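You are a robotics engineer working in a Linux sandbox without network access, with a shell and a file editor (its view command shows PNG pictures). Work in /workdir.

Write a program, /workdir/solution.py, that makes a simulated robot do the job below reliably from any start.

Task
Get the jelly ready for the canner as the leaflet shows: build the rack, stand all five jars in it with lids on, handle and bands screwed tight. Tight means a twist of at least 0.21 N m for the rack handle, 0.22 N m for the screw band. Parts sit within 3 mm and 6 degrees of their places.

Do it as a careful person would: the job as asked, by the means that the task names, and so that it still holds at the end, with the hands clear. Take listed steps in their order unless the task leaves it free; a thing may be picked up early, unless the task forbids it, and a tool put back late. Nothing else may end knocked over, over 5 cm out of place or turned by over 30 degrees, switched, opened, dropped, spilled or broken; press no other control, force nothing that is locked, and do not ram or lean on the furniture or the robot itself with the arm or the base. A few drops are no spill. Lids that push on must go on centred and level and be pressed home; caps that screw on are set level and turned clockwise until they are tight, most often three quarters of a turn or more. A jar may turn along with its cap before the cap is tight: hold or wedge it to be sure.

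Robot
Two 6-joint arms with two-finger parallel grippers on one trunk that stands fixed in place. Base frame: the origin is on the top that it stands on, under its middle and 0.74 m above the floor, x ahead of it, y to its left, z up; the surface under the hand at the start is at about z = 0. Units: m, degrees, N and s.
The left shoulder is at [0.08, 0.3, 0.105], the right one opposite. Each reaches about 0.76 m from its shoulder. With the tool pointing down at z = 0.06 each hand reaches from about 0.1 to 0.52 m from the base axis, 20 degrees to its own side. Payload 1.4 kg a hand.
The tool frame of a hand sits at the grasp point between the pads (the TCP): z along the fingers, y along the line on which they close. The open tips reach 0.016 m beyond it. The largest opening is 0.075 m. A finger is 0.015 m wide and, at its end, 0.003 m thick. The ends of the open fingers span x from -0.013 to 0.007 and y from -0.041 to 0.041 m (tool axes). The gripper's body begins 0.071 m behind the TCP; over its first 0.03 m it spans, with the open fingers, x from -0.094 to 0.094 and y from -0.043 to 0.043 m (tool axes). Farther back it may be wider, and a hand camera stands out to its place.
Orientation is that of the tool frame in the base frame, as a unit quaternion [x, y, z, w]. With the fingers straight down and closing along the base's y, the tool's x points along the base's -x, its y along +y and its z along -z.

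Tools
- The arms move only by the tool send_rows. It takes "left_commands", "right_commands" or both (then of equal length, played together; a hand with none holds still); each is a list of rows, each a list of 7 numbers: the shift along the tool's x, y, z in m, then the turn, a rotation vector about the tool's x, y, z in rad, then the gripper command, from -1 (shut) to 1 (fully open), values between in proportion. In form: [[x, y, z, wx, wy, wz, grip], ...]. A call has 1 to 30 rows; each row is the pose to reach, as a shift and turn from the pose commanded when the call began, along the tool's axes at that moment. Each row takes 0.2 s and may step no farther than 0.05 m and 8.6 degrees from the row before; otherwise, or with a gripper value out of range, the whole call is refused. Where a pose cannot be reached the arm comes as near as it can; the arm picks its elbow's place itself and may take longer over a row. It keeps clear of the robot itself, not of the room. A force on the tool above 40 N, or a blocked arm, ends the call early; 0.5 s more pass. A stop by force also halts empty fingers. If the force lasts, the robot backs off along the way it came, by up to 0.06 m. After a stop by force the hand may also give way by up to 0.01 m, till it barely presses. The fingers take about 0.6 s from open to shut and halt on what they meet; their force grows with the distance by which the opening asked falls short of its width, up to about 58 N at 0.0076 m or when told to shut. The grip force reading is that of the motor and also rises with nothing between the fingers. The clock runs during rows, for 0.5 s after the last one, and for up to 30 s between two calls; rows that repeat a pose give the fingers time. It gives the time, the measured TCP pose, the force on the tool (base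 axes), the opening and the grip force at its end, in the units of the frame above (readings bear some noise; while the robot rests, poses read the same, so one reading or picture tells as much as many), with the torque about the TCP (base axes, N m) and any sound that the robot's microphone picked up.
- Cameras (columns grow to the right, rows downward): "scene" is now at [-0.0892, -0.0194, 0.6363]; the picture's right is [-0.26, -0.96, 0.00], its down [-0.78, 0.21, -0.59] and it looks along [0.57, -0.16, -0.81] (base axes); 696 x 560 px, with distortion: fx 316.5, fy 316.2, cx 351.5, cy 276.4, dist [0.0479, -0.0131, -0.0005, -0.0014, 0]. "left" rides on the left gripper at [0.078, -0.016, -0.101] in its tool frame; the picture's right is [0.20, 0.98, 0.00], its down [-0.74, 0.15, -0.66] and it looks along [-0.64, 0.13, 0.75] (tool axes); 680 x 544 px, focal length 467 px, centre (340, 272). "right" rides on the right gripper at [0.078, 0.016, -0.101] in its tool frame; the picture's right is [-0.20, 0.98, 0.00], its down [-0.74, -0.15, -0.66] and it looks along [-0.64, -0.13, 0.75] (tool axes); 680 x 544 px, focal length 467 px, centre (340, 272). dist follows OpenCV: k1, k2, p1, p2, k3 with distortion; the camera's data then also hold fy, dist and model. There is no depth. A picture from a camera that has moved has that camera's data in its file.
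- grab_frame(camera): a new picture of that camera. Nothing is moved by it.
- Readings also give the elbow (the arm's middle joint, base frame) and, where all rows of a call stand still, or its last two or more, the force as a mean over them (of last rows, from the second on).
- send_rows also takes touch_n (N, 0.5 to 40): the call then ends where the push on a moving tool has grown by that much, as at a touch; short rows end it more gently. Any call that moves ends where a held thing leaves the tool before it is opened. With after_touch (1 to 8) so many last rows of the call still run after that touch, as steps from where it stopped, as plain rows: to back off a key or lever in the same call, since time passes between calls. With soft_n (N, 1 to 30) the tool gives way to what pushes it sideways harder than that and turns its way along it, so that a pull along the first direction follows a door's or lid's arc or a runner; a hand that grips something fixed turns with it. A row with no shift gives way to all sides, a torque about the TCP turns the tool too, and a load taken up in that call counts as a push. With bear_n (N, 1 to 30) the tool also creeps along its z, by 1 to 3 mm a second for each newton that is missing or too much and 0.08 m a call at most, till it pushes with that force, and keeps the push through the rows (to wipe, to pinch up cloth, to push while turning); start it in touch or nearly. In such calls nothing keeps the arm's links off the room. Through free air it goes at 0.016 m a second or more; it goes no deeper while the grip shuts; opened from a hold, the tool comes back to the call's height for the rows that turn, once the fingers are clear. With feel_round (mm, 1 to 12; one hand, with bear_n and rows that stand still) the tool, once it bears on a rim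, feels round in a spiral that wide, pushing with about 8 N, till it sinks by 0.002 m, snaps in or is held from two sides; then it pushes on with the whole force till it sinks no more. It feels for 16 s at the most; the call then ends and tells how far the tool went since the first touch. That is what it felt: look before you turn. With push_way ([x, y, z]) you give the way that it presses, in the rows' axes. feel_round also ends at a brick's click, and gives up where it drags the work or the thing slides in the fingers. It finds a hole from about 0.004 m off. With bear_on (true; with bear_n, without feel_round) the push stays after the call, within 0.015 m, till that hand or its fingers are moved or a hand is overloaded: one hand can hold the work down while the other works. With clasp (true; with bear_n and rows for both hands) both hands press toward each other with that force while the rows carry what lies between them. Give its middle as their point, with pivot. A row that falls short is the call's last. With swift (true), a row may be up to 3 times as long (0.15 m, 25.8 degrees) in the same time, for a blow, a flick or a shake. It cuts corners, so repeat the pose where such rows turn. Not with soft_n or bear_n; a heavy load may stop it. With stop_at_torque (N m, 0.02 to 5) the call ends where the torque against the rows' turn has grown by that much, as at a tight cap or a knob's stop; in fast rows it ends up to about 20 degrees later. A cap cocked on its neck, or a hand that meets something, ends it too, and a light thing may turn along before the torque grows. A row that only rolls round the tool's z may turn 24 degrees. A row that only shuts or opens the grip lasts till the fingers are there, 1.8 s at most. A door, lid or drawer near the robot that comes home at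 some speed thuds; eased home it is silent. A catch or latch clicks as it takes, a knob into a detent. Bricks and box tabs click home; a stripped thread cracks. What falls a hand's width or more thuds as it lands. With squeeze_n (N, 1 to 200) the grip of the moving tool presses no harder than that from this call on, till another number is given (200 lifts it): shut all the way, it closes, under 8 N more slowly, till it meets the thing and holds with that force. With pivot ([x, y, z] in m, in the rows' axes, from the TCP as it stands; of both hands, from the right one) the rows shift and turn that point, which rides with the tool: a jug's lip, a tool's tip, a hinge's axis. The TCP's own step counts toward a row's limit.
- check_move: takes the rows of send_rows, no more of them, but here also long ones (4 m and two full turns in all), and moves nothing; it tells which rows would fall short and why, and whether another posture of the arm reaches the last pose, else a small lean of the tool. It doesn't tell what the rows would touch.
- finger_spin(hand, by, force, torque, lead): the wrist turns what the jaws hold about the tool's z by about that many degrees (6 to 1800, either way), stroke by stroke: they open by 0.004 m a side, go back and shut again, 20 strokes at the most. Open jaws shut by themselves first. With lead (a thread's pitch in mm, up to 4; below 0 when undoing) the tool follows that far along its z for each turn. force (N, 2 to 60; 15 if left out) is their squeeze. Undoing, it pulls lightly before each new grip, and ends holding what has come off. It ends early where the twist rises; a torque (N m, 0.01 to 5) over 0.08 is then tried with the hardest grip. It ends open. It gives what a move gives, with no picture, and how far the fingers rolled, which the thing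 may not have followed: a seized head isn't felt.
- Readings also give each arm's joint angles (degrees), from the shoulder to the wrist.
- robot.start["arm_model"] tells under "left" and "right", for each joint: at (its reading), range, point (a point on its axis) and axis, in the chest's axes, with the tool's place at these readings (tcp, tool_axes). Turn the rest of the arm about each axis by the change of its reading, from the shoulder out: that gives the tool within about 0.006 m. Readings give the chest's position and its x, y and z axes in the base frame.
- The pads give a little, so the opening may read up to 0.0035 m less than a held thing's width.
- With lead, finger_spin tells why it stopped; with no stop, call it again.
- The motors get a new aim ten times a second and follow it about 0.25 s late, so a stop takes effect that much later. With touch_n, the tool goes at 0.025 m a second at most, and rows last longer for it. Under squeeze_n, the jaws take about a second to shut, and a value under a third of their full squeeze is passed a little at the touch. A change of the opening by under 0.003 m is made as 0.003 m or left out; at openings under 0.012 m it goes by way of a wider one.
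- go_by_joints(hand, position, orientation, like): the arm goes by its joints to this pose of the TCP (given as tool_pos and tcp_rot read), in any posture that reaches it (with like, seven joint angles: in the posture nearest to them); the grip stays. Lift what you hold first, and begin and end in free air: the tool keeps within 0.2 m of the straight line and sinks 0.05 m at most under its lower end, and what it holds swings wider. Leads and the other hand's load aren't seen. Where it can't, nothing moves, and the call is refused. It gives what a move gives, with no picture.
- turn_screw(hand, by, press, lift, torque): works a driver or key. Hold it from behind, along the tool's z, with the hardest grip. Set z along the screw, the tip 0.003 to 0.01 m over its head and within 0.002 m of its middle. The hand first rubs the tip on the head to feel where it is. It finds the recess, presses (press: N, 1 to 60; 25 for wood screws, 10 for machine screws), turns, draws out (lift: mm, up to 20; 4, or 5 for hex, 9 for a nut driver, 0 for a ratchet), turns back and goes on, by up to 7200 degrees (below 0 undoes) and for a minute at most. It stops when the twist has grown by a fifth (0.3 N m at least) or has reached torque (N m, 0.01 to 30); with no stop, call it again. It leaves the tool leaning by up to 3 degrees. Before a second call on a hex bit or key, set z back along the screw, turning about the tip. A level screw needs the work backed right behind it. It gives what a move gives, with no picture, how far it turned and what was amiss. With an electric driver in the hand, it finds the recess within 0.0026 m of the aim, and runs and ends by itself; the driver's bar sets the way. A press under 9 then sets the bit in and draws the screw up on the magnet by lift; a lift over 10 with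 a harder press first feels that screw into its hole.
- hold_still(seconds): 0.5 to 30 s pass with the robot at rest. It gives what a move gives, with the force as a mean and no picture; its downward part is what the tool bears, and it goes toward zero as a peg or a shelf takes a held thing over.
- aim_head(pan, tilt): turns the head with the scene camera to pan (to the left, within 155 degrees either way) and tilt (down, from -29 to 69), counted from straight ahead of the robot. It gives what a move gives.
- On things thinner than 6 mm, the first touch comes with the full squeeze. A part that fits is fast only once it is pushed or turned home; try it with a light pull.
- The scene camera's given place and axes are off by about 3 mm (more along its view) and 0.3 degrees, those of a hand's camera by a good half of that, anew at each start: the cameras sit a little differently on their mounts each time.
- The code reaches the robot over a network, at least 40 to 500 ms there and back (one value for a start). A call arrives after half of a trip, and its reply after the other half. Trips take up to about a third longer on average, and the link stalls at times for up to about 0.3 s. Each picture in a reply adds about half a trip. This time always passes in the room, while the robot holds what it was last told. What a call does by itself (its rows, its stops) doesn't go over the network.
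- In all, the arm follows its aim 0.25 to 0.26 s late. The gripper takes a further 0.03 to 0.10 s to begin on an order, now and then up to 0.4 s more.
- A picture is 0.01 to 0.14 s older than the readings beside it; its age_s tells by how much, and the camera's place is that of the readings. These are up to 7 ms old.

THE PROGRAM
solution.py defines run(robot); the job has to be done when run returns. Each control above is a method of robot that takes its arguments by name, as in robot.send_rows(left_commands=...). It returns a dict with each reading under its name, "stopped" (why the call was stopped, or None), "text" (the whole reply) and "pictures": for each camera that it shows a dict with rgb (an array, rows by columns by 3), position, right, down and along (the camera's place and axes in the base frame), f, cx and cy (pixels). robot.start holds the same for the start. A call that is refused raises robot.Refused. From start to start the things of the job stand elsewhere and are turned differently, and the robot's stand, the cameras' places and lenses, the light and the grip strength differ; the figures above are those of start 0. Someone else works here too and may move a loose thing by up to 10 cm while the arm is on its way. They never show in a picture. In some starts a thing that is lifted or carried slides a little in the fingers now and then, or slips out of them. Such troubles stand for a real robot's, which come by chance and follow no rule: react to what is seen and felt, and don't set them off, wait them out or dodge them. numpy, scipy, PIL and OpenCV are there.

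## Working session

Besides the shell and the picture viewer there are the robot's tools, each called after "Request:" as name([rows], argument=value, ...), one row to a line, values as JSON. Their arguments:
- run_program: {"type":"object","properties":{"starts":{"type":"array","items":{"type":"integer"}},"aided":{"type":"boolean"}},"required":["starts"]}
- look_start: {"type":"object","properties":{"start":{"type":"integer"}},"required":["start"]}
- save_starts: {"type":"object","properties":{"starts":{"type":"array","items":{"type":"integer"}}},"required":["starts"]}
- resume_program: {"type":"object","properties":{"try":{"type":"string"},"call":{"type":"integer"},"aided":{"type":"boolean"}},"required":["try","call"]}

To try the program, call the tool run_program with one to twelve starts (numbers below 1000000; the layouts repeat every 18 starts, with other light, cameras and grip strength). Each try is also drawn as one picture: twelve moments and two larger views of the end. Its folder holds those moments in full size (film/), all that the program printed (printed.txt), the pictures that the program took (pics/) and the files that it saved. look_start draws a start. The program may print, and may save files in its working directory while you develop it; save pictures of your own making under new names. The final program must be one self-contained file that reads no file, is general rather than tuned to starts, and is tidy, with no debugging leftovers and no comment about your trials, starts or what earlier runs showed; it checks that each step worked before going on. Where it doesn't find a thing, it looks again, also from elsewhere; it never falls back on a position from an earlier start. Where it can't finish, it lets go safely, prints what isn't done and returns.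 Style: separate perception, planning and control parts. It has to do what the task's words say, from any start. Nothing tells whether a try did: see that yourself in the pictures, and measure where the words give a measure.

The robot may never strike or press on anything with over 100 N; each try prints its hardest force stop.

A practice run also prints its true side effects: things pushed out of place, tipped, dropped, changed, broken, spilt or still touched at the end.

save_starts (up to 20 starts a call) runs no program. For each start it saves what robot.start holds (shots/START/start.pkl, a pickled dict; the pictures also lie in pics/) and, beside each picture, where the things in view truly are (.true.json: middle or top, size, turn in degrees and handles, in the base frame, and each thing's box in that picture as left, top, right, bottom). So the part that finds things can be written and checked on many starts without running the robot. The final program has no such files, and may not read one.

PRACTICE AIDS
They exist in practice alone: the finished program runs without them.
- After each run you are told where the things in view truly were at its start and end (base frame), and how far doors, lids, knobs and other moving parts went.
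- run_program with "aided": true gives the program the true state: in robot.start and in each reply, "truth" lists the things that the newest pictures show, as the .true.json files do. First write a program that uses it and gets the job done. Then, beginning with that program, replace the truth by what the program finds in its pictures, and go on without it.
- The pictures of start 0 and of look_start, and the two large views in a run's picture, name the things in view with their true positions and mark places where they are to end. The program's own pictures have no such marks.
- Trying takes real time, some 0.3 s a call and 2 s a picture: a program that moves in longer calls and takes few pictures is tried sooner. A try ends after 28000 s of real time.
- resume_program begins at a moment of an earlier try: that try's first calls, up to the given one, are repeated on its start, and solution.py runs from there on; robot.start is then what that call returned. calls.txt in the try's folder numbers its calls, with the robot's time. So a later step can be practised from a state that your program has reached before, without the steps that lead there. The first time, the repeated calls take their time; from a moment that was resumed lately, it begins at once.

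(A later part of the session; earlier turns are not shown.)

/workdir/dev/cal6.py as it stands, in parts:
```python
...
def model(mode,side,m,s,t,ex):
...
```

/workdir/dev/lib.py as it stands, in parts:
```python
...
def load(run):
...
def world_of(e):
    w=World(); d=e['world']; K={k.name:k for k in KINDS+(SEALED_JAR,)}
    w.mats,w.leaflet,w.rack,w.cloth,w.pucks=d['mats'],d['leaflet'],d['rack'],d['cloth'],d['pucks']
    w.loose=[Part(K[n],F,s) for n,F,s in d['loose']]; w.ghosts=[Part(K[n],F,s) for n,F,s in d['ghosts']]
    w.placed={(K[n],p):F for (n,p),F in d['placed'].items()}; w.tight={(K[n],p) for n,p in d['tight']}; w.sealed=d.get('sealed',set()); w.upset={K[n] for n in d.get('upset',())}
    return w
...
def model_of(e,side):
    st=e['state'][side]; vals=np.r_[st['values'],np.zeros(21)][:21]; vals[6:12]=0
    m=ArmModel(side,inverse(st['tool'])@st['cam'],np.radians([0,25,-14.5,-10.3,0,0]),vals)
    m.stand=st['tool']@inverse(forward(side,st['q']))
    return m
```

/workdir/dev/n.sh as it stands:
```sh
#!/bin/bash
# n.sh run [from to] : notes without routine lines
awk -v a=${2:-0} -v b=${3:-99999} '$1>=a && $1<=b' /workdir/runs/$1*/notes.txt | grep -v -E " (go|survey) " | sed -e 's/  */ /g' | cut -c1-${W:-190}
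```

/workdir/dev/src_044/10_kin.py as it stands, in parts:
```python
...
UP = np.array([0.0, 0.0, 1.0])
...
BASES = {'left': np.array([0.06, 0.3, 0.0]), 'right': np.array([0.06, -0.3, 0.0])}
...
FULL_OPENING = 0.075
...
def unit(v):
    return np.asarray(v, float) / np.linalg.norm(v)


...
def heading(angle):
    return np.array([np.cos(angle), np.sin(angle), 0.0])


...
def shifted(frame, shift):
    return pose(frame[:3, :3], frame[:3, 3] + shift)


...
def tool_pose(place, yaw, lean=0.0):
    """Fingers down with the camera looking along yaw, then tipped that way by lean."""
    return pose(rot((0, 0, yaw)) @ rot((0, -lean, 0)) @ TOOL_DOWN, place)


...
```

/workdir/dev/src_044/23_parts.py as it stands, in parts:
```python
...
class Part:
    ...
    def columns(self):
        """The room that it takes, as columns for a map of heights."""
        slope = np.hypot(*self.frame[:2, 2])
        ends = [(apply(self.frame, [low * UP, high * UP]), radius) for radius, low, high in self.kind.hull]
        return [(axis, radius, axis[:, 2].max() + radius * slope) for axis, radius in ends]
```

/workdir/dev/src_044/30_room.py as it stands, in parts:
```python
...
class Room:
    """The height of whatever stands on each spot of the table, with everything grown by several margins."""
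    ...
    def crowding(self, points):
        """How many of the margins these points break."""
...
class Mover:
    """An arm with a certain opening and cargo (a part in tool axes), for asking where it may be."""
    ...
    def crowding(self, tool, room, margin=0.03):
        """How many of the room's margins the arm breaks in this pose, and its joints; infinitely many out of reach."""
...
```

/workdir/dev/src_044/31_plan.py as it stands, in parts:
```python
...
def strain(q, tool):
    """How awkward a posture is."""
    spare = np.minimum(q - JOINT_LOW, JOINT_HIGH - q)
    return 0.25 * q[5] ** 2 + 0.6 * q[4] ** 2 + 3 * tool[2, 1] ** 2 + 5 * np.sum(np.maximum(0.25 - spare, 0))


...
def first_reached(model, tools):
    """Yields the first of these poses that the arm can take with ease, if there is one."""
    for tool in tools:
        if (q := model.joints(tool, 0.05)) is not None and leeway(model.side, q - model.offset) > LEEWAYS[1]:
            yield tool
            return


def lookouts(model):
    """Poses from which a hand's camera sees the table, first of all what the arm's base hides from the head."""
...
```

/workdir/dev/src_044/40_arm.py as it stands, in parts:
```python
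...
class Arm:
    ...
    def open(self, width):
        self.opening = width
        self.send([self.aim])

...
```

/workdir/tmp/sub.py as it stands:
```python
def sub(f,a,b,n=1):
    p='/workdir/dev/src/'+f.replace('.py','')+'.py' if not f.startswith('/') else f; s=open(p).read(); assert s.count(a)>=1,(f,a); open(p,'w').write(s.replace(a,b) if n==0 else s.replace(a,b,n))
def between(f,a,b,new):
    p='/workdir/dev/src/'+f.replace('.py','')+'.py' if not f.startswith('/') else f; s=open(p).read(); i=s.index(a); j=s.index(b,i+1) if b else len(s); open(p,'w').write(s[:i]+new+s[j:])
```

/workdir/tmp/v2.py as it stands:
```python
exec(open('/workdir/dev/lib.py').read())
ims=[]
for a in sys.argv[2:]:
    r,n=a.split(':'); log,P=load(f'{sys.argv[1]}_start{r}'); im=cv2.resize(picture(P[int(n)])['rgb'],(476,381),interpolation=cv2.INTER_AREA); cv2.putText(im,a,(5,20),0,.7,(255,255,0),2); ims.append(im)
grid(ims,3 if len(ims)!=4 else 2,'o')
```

```bash
cd /workdir; cat > tmp/lk2.py <<'EOF'
exec(open('/workdir/dev/lib.py').read())
for s in ('112','117'):
    log,P=load('044_start'+s); e=P[30]; m=model_of(e,'right'); w=world_of(e); room=Room(w.columns())
    print(s,np.degrees(m.offset).round(1))
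    base=BASES['right']
    for swing in (-58,5,50):
      point=base+0.13*heading(np.radians(swing))
      mover=Mover(m,FULL_OPENING); opts=[]
      for yaw,lean,far,row in itertools.product(range(0,360,15),(-30,-20,-10,0,10,20),(0.2,0.25,0.3),(-0.25,0.0,0.2)):
        tool=tool_pose(0,np.radians(yaw),np.radians(lean)); cam=tool@m.mount
        tool=shifted(tool,point-far*cam[:3,:3]@unit((0,row,1))-cam[:3,3])
        c,q=mover.crowding(tool,room,0.05)
        if c<2: opts.append((round(strain(q,tool),2),c,yaw,lean,far,row,(tool[:3,3]*1e3).round().tolist(),np.degrees(q).round().tolist()))
      print(swing,len(opts))
      for o in sorted(opts)[:7]: print('  ',o)
EOF
python3 tmp/lk2.py; python3 tmp/v2.py 044 112:27 112:28 112:29 112:30 112:31 112:32; W=150 dev/n.sh 044_start112 60 260 | head -40
```

```text
112 [-0.9  0.4  0.  -0.7 -3.1 -0.6]
-58 95
   (np.float64(0.01), 1, 285, -10, 0.2, -0.25, [131.0, -410.0, 79.0], [-63.0, -12.0, 38.0, -17.0, -1.0, 12.0])
   (np.float64(0.04), 0, 270, -10, 0.2, -0.25, [131.0, -411.0, 79.0], [-68.0, -13.0, 39.0, -17.0, -3.0, 22.0])
   (np.float64(0.06), 0, 270, 0, 0.2, -0.25, [131.0, -397.0, 78.0], [-62.0, -25.0, 45.0, -19.0, 1.0, 28.0])
   (np.float64(0.08), 0, 255, -10, 0.2, -0.25, [131.0, -412.0, 79.0], [-73.0, -15.0, 41.0, -17.0, -4.0, 32.0])
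   (np.float64(0.1), 0, 0, -10, 0.2, -0.25, [130.0, -408.0, 79.0], [-36.0, -17.0, 42.0, -17.0, 6.0, -36.0])
   (np.float64(0.12), 1, 255, 0, 0.2, -0.25, [135.0, -398.0, 78.0], [-65.0, -27.0, 46.0, -19.0, 1.0, 40.0])
   (np.float64(0.14), 1, 240, -10, 0.2, -0.25, [131.0, -412.0, 79.0], [-78.0, -18.0, 43.0, -17.0, -6.0, 42.0])
5 139
   (np.float64(0.02), 1, 345, -10, 0.2, -0.25, [191.0, -287.0, 79.0], [-1.0, -11.0, 38.0, -17.0, -2.0, 14.0])
   (np.float64(0.05), 0, 330, -10, 0.2, -0.25, [191.0, -287.0, 79.0], [-6.0, -12.0, 39.0, -17.0, -4.0, 24.0])
   (np.float64(0.06), 0, 330, -20, 0.2, 0.0, [167.0, -263.0, 65.0], [-3.0, -8.0, 43.0, -16.0, -9.0, 26.0])
   (np.float64(0.07), 0, 330, 0, 0.2, -0.25, [180.0, -280.0, 78.0], [0.0, -25.0, 45.0, -19.0, 0.0, 30.0])
   (np.float64(0.09), 0, 315, -10, 0.2, -0.25, [192.0, -288.0, 79.0], [-11.0, -15.0, 41.0, -17.0, -5.0, 34.0])
   (np.float64(0.1), 0, 60, -10, 0.2, -0.25, [188.0, -287.0, 79.0], [25.0, -16.0, 42.0, -17.0, 5.0, -34.0])
   (np.float64(0.1), 1, 345, -20, 0.2, 0.0, [161.0, -270.0, 65.0], [2.0, -7.0, 42.0, -15.0, -6.0, 16.0])
50 118
   (np.float64(0.02), 1, 30, -10, 0.2, -0.25, [143.0, -198.0, 79.0], [44.0, -10.0, 38.0, -17.0, -3.0, 13.0])
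   (np.float64(0.04), 0, 15, -10, 0.2, -0.25, [144.0, -198.0, 79.0], [38.0, -12.0, 39.0, -17.0, -4.0, 23.0])
   (np.float64(0.07), 0, 15, -20, 0.2, 0.0, [110.0, -198.0, 65.0], [42.0, -8.0, 43.0, -16.0, -9.0, 25.0])
   (np.float64(0.07), 0, 15, 0, 0.2, -0.25, [131.0, -201.0, 78.0], [44.0, -24.0, 45.0, -20.0, -1.0, 29.0])
   (np.float64(0.09), 0, 0, -10, 0.2, -0.25, [144.0, -198.0, 79.0], [33.0, -14.0, 40.0, -17.0, -6.0, 33.0])
   (np.float64(0.1), 0, 105, -10, 0.2, -0.25, [141.0, -200.0, 79.0], [69.0, -16.0, 41.0, -17.0, 5.0, -35.0])
   (np.float64(0.1), 1, 30, -20, 0.2, 0.0, [110.0, -207.0, 65.0], [47.0, -7.0, 42.0, -15.0, -6.0, 15.0])
117 [-0.7  0.3 -0.2 -2.8 -0.8  2.5]
-58 118
   (np.float64(0.02), 1, 285, -10, 0.2, -0.25, [132.0, -414.0, 76.0], [-60.0, -8.0, 36.0, -18.0, -2.0, 15.0])
   (np.float64(0.03), 1, 285, -20, 0.2, 0.0, [131.0, -379.0, 62.0], [-57.0, -4.0, 40.0, -17.0, -5.0, 17.0])
   (np.float64(0.05), 0, 270, -10, 0.2, -0.25, [131.0, -415.0, 76.0], [-65.0, -10.0, 37.0, -18.0, -3.0, 25.0])
   (np.float64(0.05), 1, 345, -10, 0.2, -0.25, [134.0, -409.0, 76.0], [-39.0, -10.0, 38.0, -18.0, 5.0, -24.0])
   (np.float64(0.07), 0, 270, 0, 0.2, -0.25, [131.0, -401.0, 75.0], [-59.0, -22.0, 43.0, -21.0, 1.0, 31.0])
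   (np.float64(0.07), 1, 270, -20, 0.2, 0.0, [139.0, -381.0, 62.0], [-62.0, -6.0, 42.0, -18.0, -8.0, 26.0])
   (np.float64(0.09), 0, 0, -10, 0.2, -0.25, [133.0, -408.0, 76.0], [-34.0, -13.0, 40.0, -18.0, 6.0, -34.0])
5 175
   (np.float64(0.01), 1, 345, -10, 0.2, -0.25, [194.0, -288.0, 76.0], [-2.0, -6.0, 35.0, -18.0, -2.0, 13.0])
   (np.float64(0.04), 0, 330, -10, 0.2, -0.25, [194.0, -289.0, 76.0], [-7.0, -8.0, 36.0, -18.0, -4.0, 22.0])
   (np.float64(0.06), 0, 45, -10, 0.2, -0.25, [191.0, -284.0, 76.0], [18.0, -9.0, 38.0, -18.0, 4.0, -27.0])
   (np.float64(0.06), 0, 330, -20, 0.2, 0.0, [169.0, -265.0, 62.0], [-4.0, -4.0, 40.0, -17.0, -8.0, 24.0])
   (np.float64(0.06), 0, 330, 0, 0.2, -0.25, [183.0, -282.0, 75.0], [-2.0, -20.0, 43.0, -22.0, -0.0, 28.0])
   (np.float64(0.07), 1, 330, -10, 0.2, 0.0, [161.0, -260.0, 56.0], [1.0, -15.0, 47.0, -22.0, -5.0, 30.0])
   (np.float64(0.08), 0, 45, 0, 0.2, -0.25, [182.0, -293.0, 75.0], [12.0, -21.0, 43.0, -21.0, -0.0, -33.0])
50 108
   (np.float64(0.03), 0, 15, -10, 0.2, -0.25, [147.0, -197.0, 76.0], [35.0, -9.0, 37.0, -18.0, -4.0, 19.0])
   (np.float64(0.04), 0, 15, 0, 0.2, -0.25, [134.0, -200.0, 75.0], [39.0, -22.0, 43.0, -21.0, -1.0, 24.0])
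   (np.float64(0.05), 0, 15, -20, 0.2, 0.0, [113.0, -198.0, 62.0], [38.0, -5.0, 41.0, -17.0, -8.0, 21.0])
   (np.float64(0.06), 1, 15, -10, 0.2, 0.0, [103.0, -200.0, 56.0], [42.0, -17.0, 48.0, -21.0, -5.0, 27.0])
   (np.float64(0.07), 0, 0, -10, 0.2, -0.25, [148.0, -198.0, 76.0], [30.0, -11.0, 39.0, -18.0, -5.0, 29.0])
   (np.float64(0.07), 0, 90, -10, 0.2, -0.25, [141.0, -196.0, 76.0], [61.0, -12.0, 39.0, -18.0, 4.0, -29.0])
   (np.float64(0.08), 1, 15, 10, 0.2, -0.25, [122.0, -204.0, 73.0], [47.0, -34.0, 49.0, -23.0, 5.0, 31.0])
 84 #38 p15 calibrated errors=[0.64 0.51 0.16 0.28 0.45 0.23 0.40 0.75 0.28 0.16 0.24 0.21 0.39 0.41] moved=[-1.31 -0.46] T[pla -4,+1 z0 y-90 t0]
 206 #89 p39 HOP spacer right grip0 lean20 from (502,-213,0.0 t0) to 0 (360,-133,6.0 t0) cost 1.1 q[ 11 33 -5 -48 0 1]
 210 #91 p40 locate spacer fit=0.83 (499,-214,0.1 t1) moved=(-3.1 -1.9 0.1|0.4 0.6 0.0) T[spa -1,-0 z0 y-44 t0]
 213 #93 p41 locate spacer fit=0.83 (500,-214,0.2 t0) moved=(0.4 0.2 0.1|0.4 0.1 -0.0) T[spa -2,-1 z0 y-44 t0]
 218 #95 p41 shut width=18.90 miss=(0.1 0.5 1.6|-0.1 0.0 0.0) moved=(0.1 0.6 -1.1|0.1 -0.0 -0.2)
 224 #99 p42 in hand spacer fit=0.80 moved=(-0.2 0.0 0.4|-0.1 -0.7 0.0)
 224 #99 p42 plate n=33 moved=(0.0 0.8 -0.0|0.1 -0.0 -0.0)
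 224 #99 p42 aim miss=(-1.3 -0.5 0.0|-1.0 0.8 -0.2)
 233 #104 p42 trim n=5 miss=[-0.06 -0.35]
 236 #105 p42 lowered sunk=7.97 off=[-1.16 0.49] T[spa -4,-1 z44 y-20 t1]
 240 #107 p42 slid above=0.91
 244 #111 p43 plate n=47 moved=(-0.6 -0.1 -0.2|0.1 0.1 0.0)
 244 #111 p43 racked fit=0.72 moved=(-0.2 0.4 -0.4|0.0 0.1 -0.0)
 244 #111 p43 SEATED spacer place=0 off=(0.4 -0.2 -0.4|0.0 -0.1 -0.0) T[spa -3,-0 z6 y-22 t0] T[pla -3,-1 z0 y-90 t0]
 244 #112 p44 HOP divider right grip0 lean-0 from (406,-426,8.0 t0) to 0 (359,-132,32.0 t0) cost 0.7 q[-22 33 -7 -27 0 13]
 253 #116 p45 locate divider fit=0.69 (401,-425,7.4 t0) moved=(-5.1 1.0 -0.6|0.2 0.2 -0.8) T[div +5,-0 z8 y-90 t0]
 256 #118 p46 locate divider fit=0.66 (402,-425,7.0 t0) moved=(1.2 -0.3 -0.4|0.0 0.1 -0.0) T[div +4,-0 z8 y-90 t0]
```

```bash
cd /workdir; cat > tmp/lk2.py <<'EOF'
exec(open('/workdir/dev/lib.py').read())
for s in ('112','114','117'):
    log,P=load('044_start'+s); e=P[30]; m=model_of(e,'right'); w=world_of(e); room=Room(w.columns())
    print(s,np.degrees(m.offset).round(1))
    base=BASES['right']
    for swing in (-58,):
      point=base+0.125*heading(np.radians(swing))
      mover=Mover(m,FULL_OPENING); opts=[]
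      for yaw,lean,far,row in itertools.product(range(0,360,15),(-30,-20,-10,0,10,20),(0.235,0.26),(-0.25,-0.1,0.05)):
        tool=tool_pose(0,np.radians(yaw),np.radians(lean)); cam=tool@m.mount
        tool=shifted(tool,point-far*cam[:3,:3]@unit((0,row,1))-cam[:3,3])
        c,q=mover.crowding(tool,room,0.05)
        if c<2 and tool[2,3]>0.1: opts.append((float(round(strain(q,tool),2)),c,yaw,lean,far,row,(tool[:3,3]*1e3).round().tolist(),np.degrees(q).round().tolist()))
      print(swing,len(opts))
      for o in sorted(opts)[:9]: print('  ',o)
EOF
python3 tmp/lk2.py; python3 tmp/lk.py | head -8; W=150 dev/n.sh 044_start112 84 210 | head -40
```

```text
112 [-0.9  0.4  0.  -0.7 -3.1 -0.6]
-58 58
   (0.58, 1, 285, 0, 0.235, -0.25, [124.0, -377.0, 109.0], [-56.0, -30.0, 40.0, -10.0, 1.0, 19.0])
   (0.63, 0, 270, 0, 0.235, -0.25, [132.0, -378.0, 109.0], [-58.0, -30.0, 40.0, -10.0, 1.0, 32.0])
   (0.72, 1, 255, 0, 0.235, -0.25, [139.0, -380.0, 109.0], [-60.0, -30.0, 40.0, -10.0, 1.0, 45.0])
   (0.76, 1, 285, -10, 0.235, -0.25, [129.0, -396.0, 112.0], [-61.0, -16.0, 34.0, -8.0, -2.0, 14.0])
   (0.77, 0, 270, -10, 0.235, -0.25, [132.0, -397.0, 112.0], [-66.0, -17.0, 34.0, -8.0, -3.0, 24.0])
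   (0.8, 0, 255, -10, 0.235, -0.25, [134.0, -399.0, 112.0], [-71.0, -19.0, 36.0, -8.0, -5.0, 34.0])
   (0.82, 0, 210, -10, 0.26, 0.05, [209.0, -382.0, 103.0], [-52.0, -29.0, 43.0, -15.0, -9.0, 98.0])
   (0.84, 0, 225, -10, 0.26, 0.05, [200.0, -361.0, 103.0], [-50.0, -29.0, 43.0, -13.0, -9.0, 85.0])
   (0.84, 1, 225, -30, 0.235, 0.05, [165.0, -391.0, 101.0], [-83.0, -14.0, 43.0, -10.0, -22.0, 48.0])
114 [ 0.3  0.2 -0.1 -2.   1.7  2.2]
-58 60
   (0.52, 1, 285, 0, 0.235, -0.25, [125.0, -378.0, 110.0], [-55.0, -28.0, 39.0, -11.0, 1.0, 20.0])
   (0.58, 0, 270, 0, 0.235, -0.25, [132.0, -378.0, 110.0], [-56.0, -29.0, 39.0, -11.0, 1.0, 34.0])
   (0.64, 0, 270, -10, 0.235, -0.1, [138.0, -366.0, 101.0], [-58.0, -22.0, 40.0, -10.0, -5.0, 32.0])
   (0.64, 1, 255, -10, 0.235, -0.1, [148.0, -371.0, 101.0], [-61.0, -23.0, 41.0, -11.0, -6.0, 44.0])
   (0.65, 1, 285, -10, 0.235, -0.1, [127.0, -365.0, 101.0], [-55.0, -21.0, 40.0, -9.0, -3.0, 20.0])
   (0.65, 1, 345, 0, 0.235, -0.25, [101.0, -393.0, 110.0], [-48.0, -30.0, 40.0, -10.0, 1.0, -33.0])
   (0.66, 1, 240, -10, 0.235, -0.1, [156.0, -378.0, 101.0], [-64.0, -24.0, 42.0, -12.0, -8.0, 56.0])
   (0.67, 1, 255, 0, 0.235, -0.25, [139.0, -380.0, 110.0], [-58.0, -29.0, 39.0, -11.0, 1.0, 47.0])
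   (0.7, 0, 225, -10, 0.235, -0.1, [162.0, -386.0, 101.0], [-66.0, -27.0, 43.0, -13.0, -9.0, 68.0])
117 [-0.7  0.3 -0.2 -2.8 -0.8  2.5]
-58 53
   (0.31, 1, 285, 10, 0.235, -0.25, [121.0, -363.0, 101.0], [-44.0, -39.0, 45.0, -14.0, 6.0, 30.0])
   (0.38, 1, 285, 0, 0.235, -0.25, [125.0, -381.0, 106.0], [-53.0, -26.0, 39.0, -12.0, 1.0, 22.0])
   (0.45, 0, 270, 0, 0.235, -0.25, [132.0, -382.0, 106.0], [-55.0, -26.0, 39.0, -12.0, 1.0, 35.0])
   (0.5, 1, 345, 0, 0.235, -0.25, [104.0, -394.0, 106.0], [-46.0, -28.0, 40.0, -11.0, 1.0, -31.0])
   (0.56, 0, 255, 0, 0.235, -0.25, [138.0, -384.0, 106.0], [-57.0, -27.0, 39.0, -12.0, 1.0, 48.0])
   (0.62, 0, 285, -10, 0.235, -0.25, [130.0, -399.0, 109.0], [-58.0, -12.0, 32.0, -9.0, -2.0, 17.0])
   (0.63, 0, 270, -10, 0.235, -0.25, [132.0, -400.0, 109.0], [-63.0, -14.0, 33.0, -10.0, -4.0, 27.0])
   (0.66, 0, 255, -10, 0.235, -0.25, [133.0, -402.0, 109.0], [-68.0, -16.0, 34.0, -10.0, -5.0, 37.0])
   (0.67, 1, 345, -10, 0.235, -0.25, [122.0, -399.0, 109.0], [-39.0, -15.0, 34.0, -9.0, 5.0, -23.0])
112 [ 165. -482.  150.] 0 49 [ 324. -143.]
112 [ 269. -318.  150.] 0 50 [  26. -218.]
112 [ 195. -139.  150.] 0 50 [-345. -836.]
112 [ 230. -594.  200.] 0 112 [ -341. -3936.]
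112 [ 399. -330.  200.] 0 113 [ -9313. -17323.]
112 [279. -40. 200.] 0 113 [1449. 2105.]
114 [ 175. -499.  150.] 0 56 [ 311. -224.]
114 [ 289. -320.  150.] 0 57 [ -20. -314.]
 84 #38 p15 calibrated errors=[0.64 0.51 0.16 0.28 0.45 0.23 0.40 0.75 0.28 0.16 0.24 0.21 0.39 0.41] moved=[-1.31 -0.46] T[pla -4,+1 z0 y-90 t0]
 206 #89 p39 HOP spacer right grip0 lean20 from (502,-213,0.0 t0) to 0 (360,-133,6.0 t0) cost 1.1 q[ 11 33 -5 -48 0 1]
 210 #91 p40 locate spacer fit=0.83 (499,-214,0.1 t1) moved=(-3.1 -1.9 0.1|0.4 0.6 0.0) T[spa -1,-0 z0 y-44 t0]
```

View /workdir/tmp/o.png

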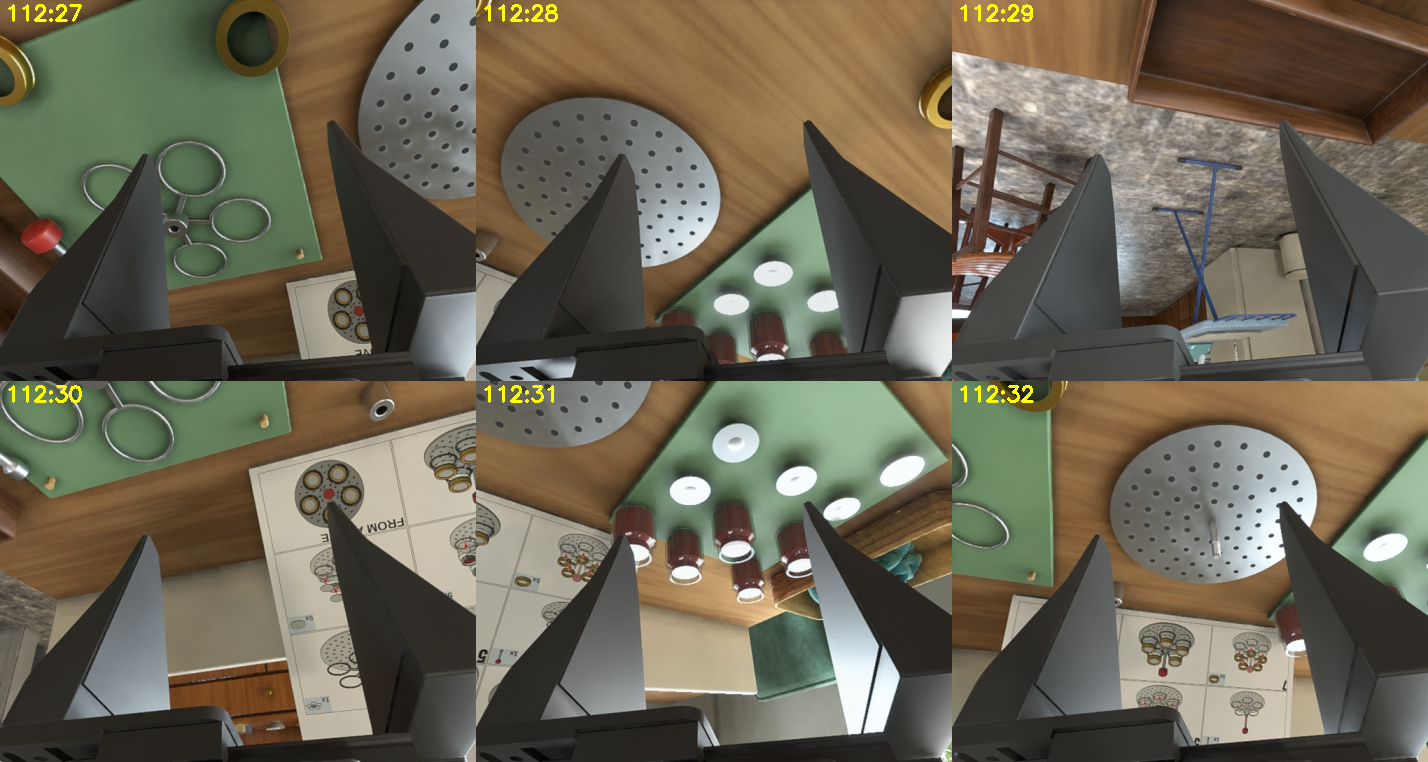

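```bash
cd /workdir; cat > tmp/e1.py <<'EOF'
exec(open('/workdir/tmp/sub.py').read())
between('31_plan','def lookouts(model):','def plate_lookouts','''def lookouts(model):
    """Poses from which a hand's camera sees the table, first of all what the arm's base hides from the head."""
    base, outward = BASES[model.side], np.sign(BASES[model.side][1])
    for radius, height, turn, lean in ((0.125, 0.11, 0.55, -0.17), (0.22, 0.15, 0, -0.05), (0.3, 0.19, 0, 0.3)):
        for swing in np.radians([55, 5, -45]) * outward:
            tools = (tool_pose(base + (radius + more) * heading(swing) + height * UP, swing + turn * outward, lean + more)
                     for more in np.arange(0, 0.1, 0.01))
            yield from first_reached(model, tools)


''')
EOF
python3 tmp/e1.py; python3 tmp/lk.py; grep -h "SETBACK" runs/04[0-4]_start*/notes.txt | sed -e 's/^ *[0-9]* #[0-9]* p[0-9]* //' | cut -c1-110 | sort | uniq -c | sort -rn | head -50
```

```text
112 [ 132. -402.  110.] 0 40 [343. 134.]
112 [ 185. -311.  110.] 0 41 [146. 197.]
112 [ 148. -212.  110.] 0 41 [-76.  79.]
112 [ 186. -480.  150.] 0 53 [ 291. -173.]
112 [ 279. -319.  150.] 0 54 [   4. -264.]
112 [ 216. -144.  150.] 0 54 [-370. -855.]
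112 [ 232. -546.  190.] 0 97 [   53. -1308.]
112 [ 359. -326.  190.] 0 98 [-1007. -2135.]
112 [272. -88. 190.] 0 98 [3382. 5159.]
114 [ 132. -402.  110.] 0 43 [343. 136.]
114 [ 185. -311.  110.] 0 41 [146. 199.]
114 [ 148. -212.  110.] 0 36 [-76.  81.]
114 [ 192. -488.  150.] 0 56 [ 283. -214.]
114 [ 289. -320.  150.] 0 57 [ -20. -314.]
114 [ 223. -137.  150.] 0 55 [-447. -992.]
114 [ 232. -546.  190.] 0 95 [   52. -1320.]
114 [ 359. -326.  190.] 0 96 [-1024. -2160.]
114 [272. -88. 190.] 0 95 [3304. 5020.]
117 [ 132. -402.  110.] 0 45 [344. 140.]
117 [ 185. -311.  110.] 0 40 [151. 201.]
117 [ 148. -212.  110.] 0 31 [-65.  86.]
117 [ 232. -546.  190.] 0 94 [   75. -1211.]
117 [ 359. -326.  190.] 0 95 [ -887. -1926.]
117 [272. -88. 190.] 0 93 [3934. 6060.]
     29 SETBACK the band or its place doesn't show aim_at:2126 < trials:2650 < patched:2679 < install:2380 < attempt:2
     21 SETBACK no band is within reach install:2563 < attempt:2739
     15 SETBACK no room to set the band down recover:2515 < attempt:2522
      9 SETBACK no sealed jar is within reach install:2563 < attempt:2739
      8 SETBACK the lid is not where it was take:2114 < install:2492 < attempt:2662
      8 SETBACK the jar doesn't go into its place put_in:2187 < patched:2678 < install:2380 < attempt:2522
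      8 SETBACK the band or its place doesn't show aim_at:2214 < offer:2276 < put_in:2298 < install:2497 < attempt:266
      6 SETBACK the sealed jar is not where it was take:2184 < install:2567 < attempt:2739
      6 SETBACK the band is not where it was take:2034 < install:2375 < attempt:2522
      6 SETBACK no band is within reach install:2488 < attempt:2662
      4 SETBACK the spacer lies otherwise than it seemed to take:2037 < install:2375 < attempt:2522
      4 SETBACK the sealed jar lies otherwise than it seemed to take:2187 < install:2567 < attempt:2739
      4 SETBACK the lid doesn't sit well check_seat:2520 < install:2498 < attempt:2662
      3 SETBACK the spacer lies otherwise than it seemed to take:2187 < install:2567 < attempt:2739
      3 SETBACK the spacer lies otherwise than it seemed to take:2117 < install:2492 < attempt:2662
      3 SETBACK the right arm finds no free way go:1991 < aim_at:2115 < put_in:2183 < patched:2678 < install:2380 < at
      3 SETBACK the lid doesn't sit well check_seat:2401 < install:2381 < attempt:2522
      3 SETBACK the fingers missed the sealed jar close_on:2097 < hold_glass:2616 < tighten_band:2591 < attempt:2662
      3 SETBACK the divider is not where it was take:2114 < install:2492 < attempt:2662
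      3 SETBACK the band is not where it was take:2114 < install:2492 < attempt:2662
      3 SETBACK a pose is out of the right arm's reach pass_through:1992 < move:2000 < lift:2209 < install:2568 < atte
      2 SETBACK the right arm was stopped: stopped in row 6 (right hand): the held thing left the tool; the commanded 
      2 SETBACK the right arm was stopped: stopped in row 4 (right hand): the held thing left the tool; the commanded 
      2 SETBACK the lid doesn't sit well offer:2352 < put_in:2369 < install:2572 < attempt:2739
      2 SETBACK the lid doesn't sit well offer:2281 < put_in:2298 < install:2497 < attempt:2662
      2 SETBACK the lid doesn't sit well check_seat:2595 < install:2573 < attempt:2739
      2 SETBACK the lid doesn't go into its place put_in:2187 < patched:2678 < install:2380 < attempt:2522
      2 SETBACK the left arm finds no free way go:2130 < take:2194 < install:2567 < attempt:2739
      2 SETBACK the left arm finds no free way go:2065 < take:2124 < install:2492 < attempt:2662
      2 SETBACK the handle is not where it was take:2184 < install:2567 < attempt:2739
      2 SETBACK the handle is not where it was take:2034 < install:2375 < attempt:2522
      2 SETBACK the hand doesn't get to the band close_on:2158 < seize:2170 < take:2196 < install:2567 < attempt:2739
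      2 SETBACK the fingers missed the band close_on:2097 < seize:2103 < take:2126 < install:2492 < attempt:2662
      2 SETBACK the divider doesn't sit well offer:2352 < put_in:2369 < install:2572 < attempt:2739
      2 SETBACK the band hasn't caught its thread run_down:2569 < attempt:2662
      2 SETBACK refused: it found no way there; nothing moved call:1840 < reset_aim:1904 < go:2071 < take:2124 < insta
      1 SETBACK the sealed jar doesn't go into its place put_in:2301 < tighten_band:2602 < attempt:2662
      1 SETBACK the right arm was stopped: stopped in row 5 (right hand): the force on the tool passed its limit at 46
      1 SETBACK the right arm was stopped: stopped in row 20 (right hand): the force on the tool passed its limit at 4
      1 SETBACK the right arm was stopped: stopped in row 1 (right hand): the force on the tool passed its limit at 42
      1 SETBACK the right arm finds no free way go:2130 < take:2194 < install:2567 < attempt:2739
      1 SETBACK the place for the band is out of reach over:2230 < aim_at:2272 < offer:2347 < put_in:2369 < install:25
      1 SETBACK the lid or its place doesn't show aim_at:2285 < offer:2347 < put_in:2369 < install:2572 < attempt:2739
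      1 SETBACK the lid or its place doesn't show aim_at:2126 < put_in:2183 < patched:2678 < install:2380 < attempt:25
      1 SETBACK the lid has slipped see_cargo:2147 < aim_at:2206 < offer:2276 < put_in:2298 < install:2497 < attempt:2
      1 SETBACK the left arm was stopped: stopped in row 7 (left hand): the held thing left the tool; the commanded po
      1 SETBACK the left arm was stopped: stopped in row 6 (left hand): the held thing left the tool; the commanded po
      1 SETBACK the left arm was stopped: stopped in row 5 (left hand): the held thing left the tool; the commanded po
      1 SETBACK the left arm was stopped: stopped in row 4 (left hand): the held thing left the tool; the commanded po
      1 SETBACK the left arm was stopped: stopped in row 26 (left hand): the force on the tool passed its limit at 44 
```

```bash
cd /workdir; grep "slipped" runs/0[34]*_start*/notes.txt | cut -c1-210 | head -60; cat dev/src/40_arm.py
```

```text
runs/041_start103/notes.txt: 1406 #674 p148 SETBACK the lid has slipped see_cargo:2147 < aim_at:2206 < offer:2276 < put_in:2298 < install:2497 < attempt:2662
# ---------------------------------------------------------------------------
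# Control: one arm
# ---------------------------------------------------------------------------

FRICTION = np.radians([0.3, 0.75, 0.5, 0.45, 0.52, 0.48])    # how far a moving joint trails its aim
FLEX = np.radians([0, 0.03, 0.02, 0.45, 0.4, 0])              # bend beyond the motor, per N m
BACKLASH = np.radians([0.18, 0.06, 0.04, 0.03, 0.1, 0.04])
STAND_TILT = np.array([0, -0.016, 0])
STIFFNESS = np.array([80, 80, 80, 40, 10, 10.0])             # N m a radian


def eased(rows):
    """Shares of a way, one for each row, that slow down toward its end."""
    return np.sin(np.linspace(0, 0.45 * np.pi, int(1.4 * rows) + 3)[1:]) / np.sin(0.45 * np.pi)


class ArmModel:
    """What lies between an arm's readings and where its hand and camera truly are."""

    # The unknowns: offsets of the joints, the camera's seat, the links' flex, and the shift and tilt of the whole arm.
    SPREAD = np.r_[np.repeat([0.01, 0.04, 0.0004, 0.003], 3), 0.6, 1.5, 0.3, 0.6, np.full(3, 0.003), 0.005, 0.005]

    def __init__(self, side, mount, home, values=None):
        """At the joint readings `home`, those of the start, the tool is about where it is read to be."""
        self.side, self.home = side, home
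        self.values = np.zeros(len(self.SPREAD)) if values is None else values
        self.offset = self.values[:6]
        self.mount = mount @ nudge(self.values[6:12])
        self.flex = FLEX * (1 + np.r_[0, self.values[12:16], 0])
        tilt = pose(rot(np.r_[self.values[19:21], 0] + STAND_TILT))
        astray = forward(side, self.true_joints(home, 0), tilt) - forward(side, home)
        self.stand = shifted(tilt, self.values[16:19] - astray[:3, 3])

    def links(self, q):
        return link_frames(self.side, q, self.stand)

    def tool(self, q):
        return forward(self.side, q, self.stand)

    def true_joints(self, read, ways, torques=None):
        torques = gravity_torques(read) if torques is None else torques
        return read + self.offset + self.flex * torques - BACKLASH * ways

    def read_joints(self, true, ways=0):
        read = true - self.offset
        return read - self.flex * gravity_torques(read) + BACKLASH * ways

    def joints(self, tool, margin=0.02):
        """Joints for a true tool pose if the arm can get there, else None."""
        q = solve_joints(self.side, inverse(self.stand) @ tool)
        if q is None:
            return None
        read = q - self.offset
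        return q if np.all((read > JOINT_LOW + margin) & (read < JOINT_HIGH - margin)) else None


class Setback(Exception):
    """A step has not gone as planned."""


class Link:
    """The line to the robot. It passes each reply on to both arms."""

    def __init__(self, robot):
        self.robot, self.arms = robot, []

    def call(self, name, **arguments):
        """Uses one of the robot's controls. Returns why that ended early, if it did."""
        try:
            reply = getattr(self.robot, name)(**arguments)
        except self.robot.Refused as refusal:
            raise Setback(f'refused: {refusal}') from refusal
        for arm in self.arms:
            arm.take_reading(reply)
        return reply.get('stopped')

    def picture(self, camera):
        return self.robot.grab_frame(camera=camera)['pictures'][camera]


class Arm:
    """Moves one arm in true coordinates, leading each soft joint by what it trails."""

    def __init__(self, link, side):
        self.link, self.side = link, side
        self.opening, self.load = FULL_OPENING, 0.0
        self.ways, self.bias, self.friction = np.zeros(6), np.zeros(6), FRICTION.copy()
        self.take_reading(link.robot.start)
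        self.aim = self.read.copy()
        self.model = ArmModel(side, camera_mount(side), self.read)
        link.arms.append(self)

    def take_reading(self, reply):
        side = self.side
        angles = np.array(reply[side + '_joint angles'], float)[[0, 1, 3, 4, 5, 6]] - (0, 0, 90, 90, 90, 0)
        q = np.radians(angles) * ((-1, 1, 1, 1, -1, -1) if side == 'left' else 1)
        told = pose(Rotation.from_quat(reply[side + '_tcp_rot']).as_matrix(), reply[side + '_tool_pos'])
        weights = np.array([10, 10, 10, 1, 1, 1.0])
        system = np.vstack([jacobian(side, q) * weights[:, None], np.eye(6)])
        self.read = q + np.linalg.lstsq(system, np.r_[gap(forward(side, q), told) * weights, np.zeros(6)],
                                        rcond=None)[0]
        self.width = reply[side + '_gripper_width']
        self.force = np.array(reply[side + '_wrist_force'])
        self.torque = np.array(reply[side + '_torque'])

    @property
    def q(self):
        return self.model.true_joints(self.read, self.ways)

    @property
    def tool(self):
        return self.model.tool(self.q)

    def send(self, aims, **options):
        """Plays a list of joint aims."""
        tools, grip = [forward(self.side, self.aim)], float(np.clip(2 * self.opening / FULL_OPENING - 1, -1, 1))
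        for aim in aims:
            start, end = tools[-1], forward(self.side, np.clip(aim, JOINT_LOW, JOINT_HIGH))
            step = gap(start, end)
            parts = int(max(np.linalg.norm(step[:3]) / 0.049, np.linalg.norm(step[3:]) / 0.147)) + 1
            tools += [blend(start, end, (k + 1) / parts) for k in range(parts)]
        for k in range(0, len(tools) - 1, 30):
            steps = [inverse(tools[k]) @ tool for tool in tools[k + 1:k + 31]]
            rows = [[*step[:3, 3].tolist(), *rotvec(step[:3, :3]).tolist(), grip] for step in steps]
            if stopped := self.link.call('send_rows', **{self.side + '_commands': rows}, **options):
                note('stopped', stopped, force=self.force, torque=self.torque, at=self.tool)  #dev
                for arm in self.link.arms:
                    arm.reset_aim()
                raise Setback(f'the {self.side} arm was stopped: {stopped}')
        self.aim = np.clip(aims[-1], JOINT_LOW, JOINT_HIGH)

    def reset_aim(self):
        """Commands the present pose, or one near it, since a stopped call leaves the commanded one unknown."""
        present = np.clip(self.read + self.bias, JOINT_LOW, JOINT_HIGH)
        for share in (0, 0.03, 0.08, 0):
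            self.aim = present + share * (self.model.home - present)
            tool = forward(self.side, self.aim)
            with suppress(Setback):
                self.link.call('go_by_joints', hand=self.side, position=tool[:3, 3].tolist(),
                               orientation=Rotation.from_matrix(tool[:3, :3]).as_quat().tolist())
                return

    def follow(self, path, push=None):
        """Runs through true joint positions, one a row, pressing with the force `push`."""
        last, ways, aims = self.q, self.ways.copy(), []
        moved = np.zeros(6)
        for q in path:
            moving = np.abs(q - last) > 0.002
            moved = np.where(moving & (np.sign(q - last) != ways), 0, moved) + np.abs(q - last) * moving
            ways = np.where(moving, np.sign(q - last), ways)
            last = np.where(moving, q, last)
            aims.append(self.model.read_joints(q, ways) + self.sag(q, push) + self.friction * ways * (moved > 0))
        self.send(aims)
        self.ways = ways
        if push is None:
            surplus = (self.aim - self.read - self.sag(last) - self.friction * ways) * (moved > 0.03)
            self.bias += 0.25 * np.clip(surplus, -0.006, 0.006)
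            self.friction += 0.1 * np.clip(surplus, -0.006, 0.006) * ways

    def sag(self, q, push=None):
        """How far the aim has to lie beyond q to bear the load and to press."""
        force = self.load * UP + (0 if push is None else push)
        return self.bias + jacobian(self.side, q)[:3].T @ force / STIFFNESS

    def pass_through(self, tools, push=None):
        """Runs through true tool poses, one a row."""
        path = [self.model.joints(tool, -0.03) for tool in tools]
        if any(q is None for q in path):
            raise Setback(f"a pose is out of the {self.side} arm's reach")
        self.follow(path, push)

    def move(self, tool, step=0.02):
        """Goes straight to a true tool pose, easing into it."""
        start = self.tool
        way = gap(start, tool)
        rows = max(np.linalg.norm(way[:3]) / step, np.linalg.norm(way[3:]) / 0.14)
        self.pass_through([blend(start, tool, part) for part in eased(rows)])

    def drive(self, start, end, rows):
        """Runs straight from one joint position to another in about so many rows, easing into it."""
        self.follow(start + np.outer(eased(rows), end - start))

    def turn(self, frame, angle, start=None, push=None):
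        """Turns the tool about the axis of a frame, from where it is or from the pose given."""
        start = self.tool if start is None else start
        angles = np.linspace(0, angle, int(abs(angle) / 0.13) + 2)[1:]
        self.pass_through([turned(start, frame, part) for part in angles], push)

    def press(self, force):
        """Presses down with this force where it is; with none, it takes the strain off what it touches."""
        self.follow([self.q] * 2, push=-force * UP)

    def open(self, width):
        self.opening = width
        self.send([self.aim])

    def shut(self, squeeze):
        self.opening = 0.0
        self.send([self.aim], squeeze_n=squeeze)

    def landing(self, q, point, height):
        """These joints with the shoulder alone turned till a point of the tool is at that height."""
        q = q.copy()
        for _ in range(3):
            at = apply(self.model.tool(q), point)
            q[1] += (at[2] - height) / max(shoulder_lever(self.side, q, at), 0.08)
        return q

    def trim(self, point, goal, slack):
        """Makes small moves of the wrist till the shoulder alone would lower a point of the tool onto the goal.

        Friction lets a joint stop anywhere near its aim, but always in the same place if it comes from one side."""
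        lead = np.zeros(6)
        for attempt in range(9):
            q = self.landing(self.q, point, goal[2])
            landed, tolerance = apply(self.model.tool(q), point), slack + 0.00005 * attempt
            miss = (goal - landed)[:2]
            if np.linalg.norm(miss) < tolerance:
                break
            axes, points = joint_lines(self.model.links(q))
            levers = np.cross(axes, landed - points)[:, :2]
            for joints in ([5], [3, 5], [4, 5], [3, 4]):
                change = np.linalg.lstsq(levers[joints].T, miss, rcond=None)[0]
                if np.linalg.norm(levers[joints].T @ change - miss) < 0.7 * tolerance and np.abs(change).max() < 0.035:
                    break
            wanted, end = self.read[joints] + change, self.read + self.sag(self.q)
            end[joints] += change + 0.8 * self.friction[joints] + lead[joints]
            back = end.copy()
            back[joints] -= np.radians(2.2)
            self.send([back, back, (back + end) / 2, end])
            self.ways[joints] = 1
            lead[joints] += (wanted - self.read[joints]) / (attempt + 1.5)
        note('trim', n=attempt, miss=miss * 1e3)  #dev

    def lower(self, point, height, **options):
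        """Slowly lowers a point of the tool toward a height, by the shoulder alone. Returns how low it has got.

        The joints are so soft that a centimetre too far presses with a few newtons only."""
        q = self.q
        end = self.read + self.sag(q) + self.landing(q, point, height) - q + self.friction * (0, 1, 0, 0, 0, 0)
        rows = int(abs(apply(self.tool, point)[2] - height) / 0.002) + 2
        self.send(np.linspace(self.aim, end, rows)[1:], **options)
        self.ways[1] = 1
        return apply(self.tool, point)[2]

    def twist_about(self, frame):
        """The torque on the hand about a frame's axis."""
        return (self.torque + np.cross(self.tool[:3, 3] - frame[:3, 3], self.force)) @ frame[:3, 2]

    def look(self):
        view = View(self.link.picture(self.side), self.tool @ self.model.mount)
        hide_hand(view, self.tool, self.width)
        return view
```

```bash
cd /workdir; grep "SETBACK.*held thing left" runs/0[2-4]*_start*/notes.txt | sed -e 's/the commanded.*stopped//' | awk '{print}' | python3 -c "
import sys,re
for l in sys.stdin:
    f=l.split(':')[0].split('/')[1]; t=l.split(':')[1].split()[:3]
    tr=re.findall(r'([a-z_]+):\d+',l)
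    print(f,t,' < '.join(tr[1:7]))
"; ls runs | tail -40 | tr '\n' ' '
```

```text
037_start1 ['370', '#202', 'p42'] follow < drive < go < set_down < install < persist
037_start1 ['2362', '#1352', 'p219'] follow < drive < go < tighten_band < persist
037_start2 ['166', '#91', 'p26'] follow < drive < go < aim_at < put_in < install
039_start18 ['630', '#302', 'p63'] shut < close_on < take < install < attempt
039_start32 ['538', '#294', 'p59'] follow < drive < go < aim_at < put_in < install
039_start32 ['1489', '#782', 'p180'] follow < pass_through < wring < tighten_band < attempt
039_start32 ['1576', '#808', 'p185'] follow < drive < go < set_down < install < attempt
039_start48 ['1920', '#1069', 'p198'] follow < pass_through < wring < tighten_band < attempt
041_start107 ['869', '#489', 'p103'] follow < drive < go < aim_at < offer < put_in
041_start107 ['1617', '#901', 'p193'] follow < pass_through < move < lift < tighten_band < attempt
044_start112 ['713', '#372', 'p86'] follow < pass_through < move < lift < install < attempt
044_start113 ['2084', '#1328', 'p272'] follow < drive < go < tighten_band < attempt
044_start115 ['2096', '#1099', 'p234'] follow < drive < go < tighten_band < attempt
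044_start116 ['1546', '#842', 'p194'] follow < pass_through < move < lift < tighten_band < attempt
044_start116 ['2253', '#1281', 'p275'] follow < drive < go < aim_at < offer < put_in
044_start120 ['167', '#80', 'p24'] follow < pass_through < move < lift < install < attempt
044_start127 ['1597', '#958', 'p202'] follow < drive < go < aim_at < offer < put_in
039_start35 039_start48 040_start0 040_start10 040_start11 040_start12 040_start13 040_start14 040_start15 040_start2 040_start4 040_start5 040_start7 040_start8 041_start100 041_start101 041_start102 041_start103 041_start104 041_start105 041_start106 041_start107 041_start108 041_start109 041_start110 041_start111 042_start0 043_start0 044_start112 044_start113 044_start114 044_start115 044_start116 044_start117 044_start118 044_start119 044_start120 044_start121 044_start123 044_start127 
```

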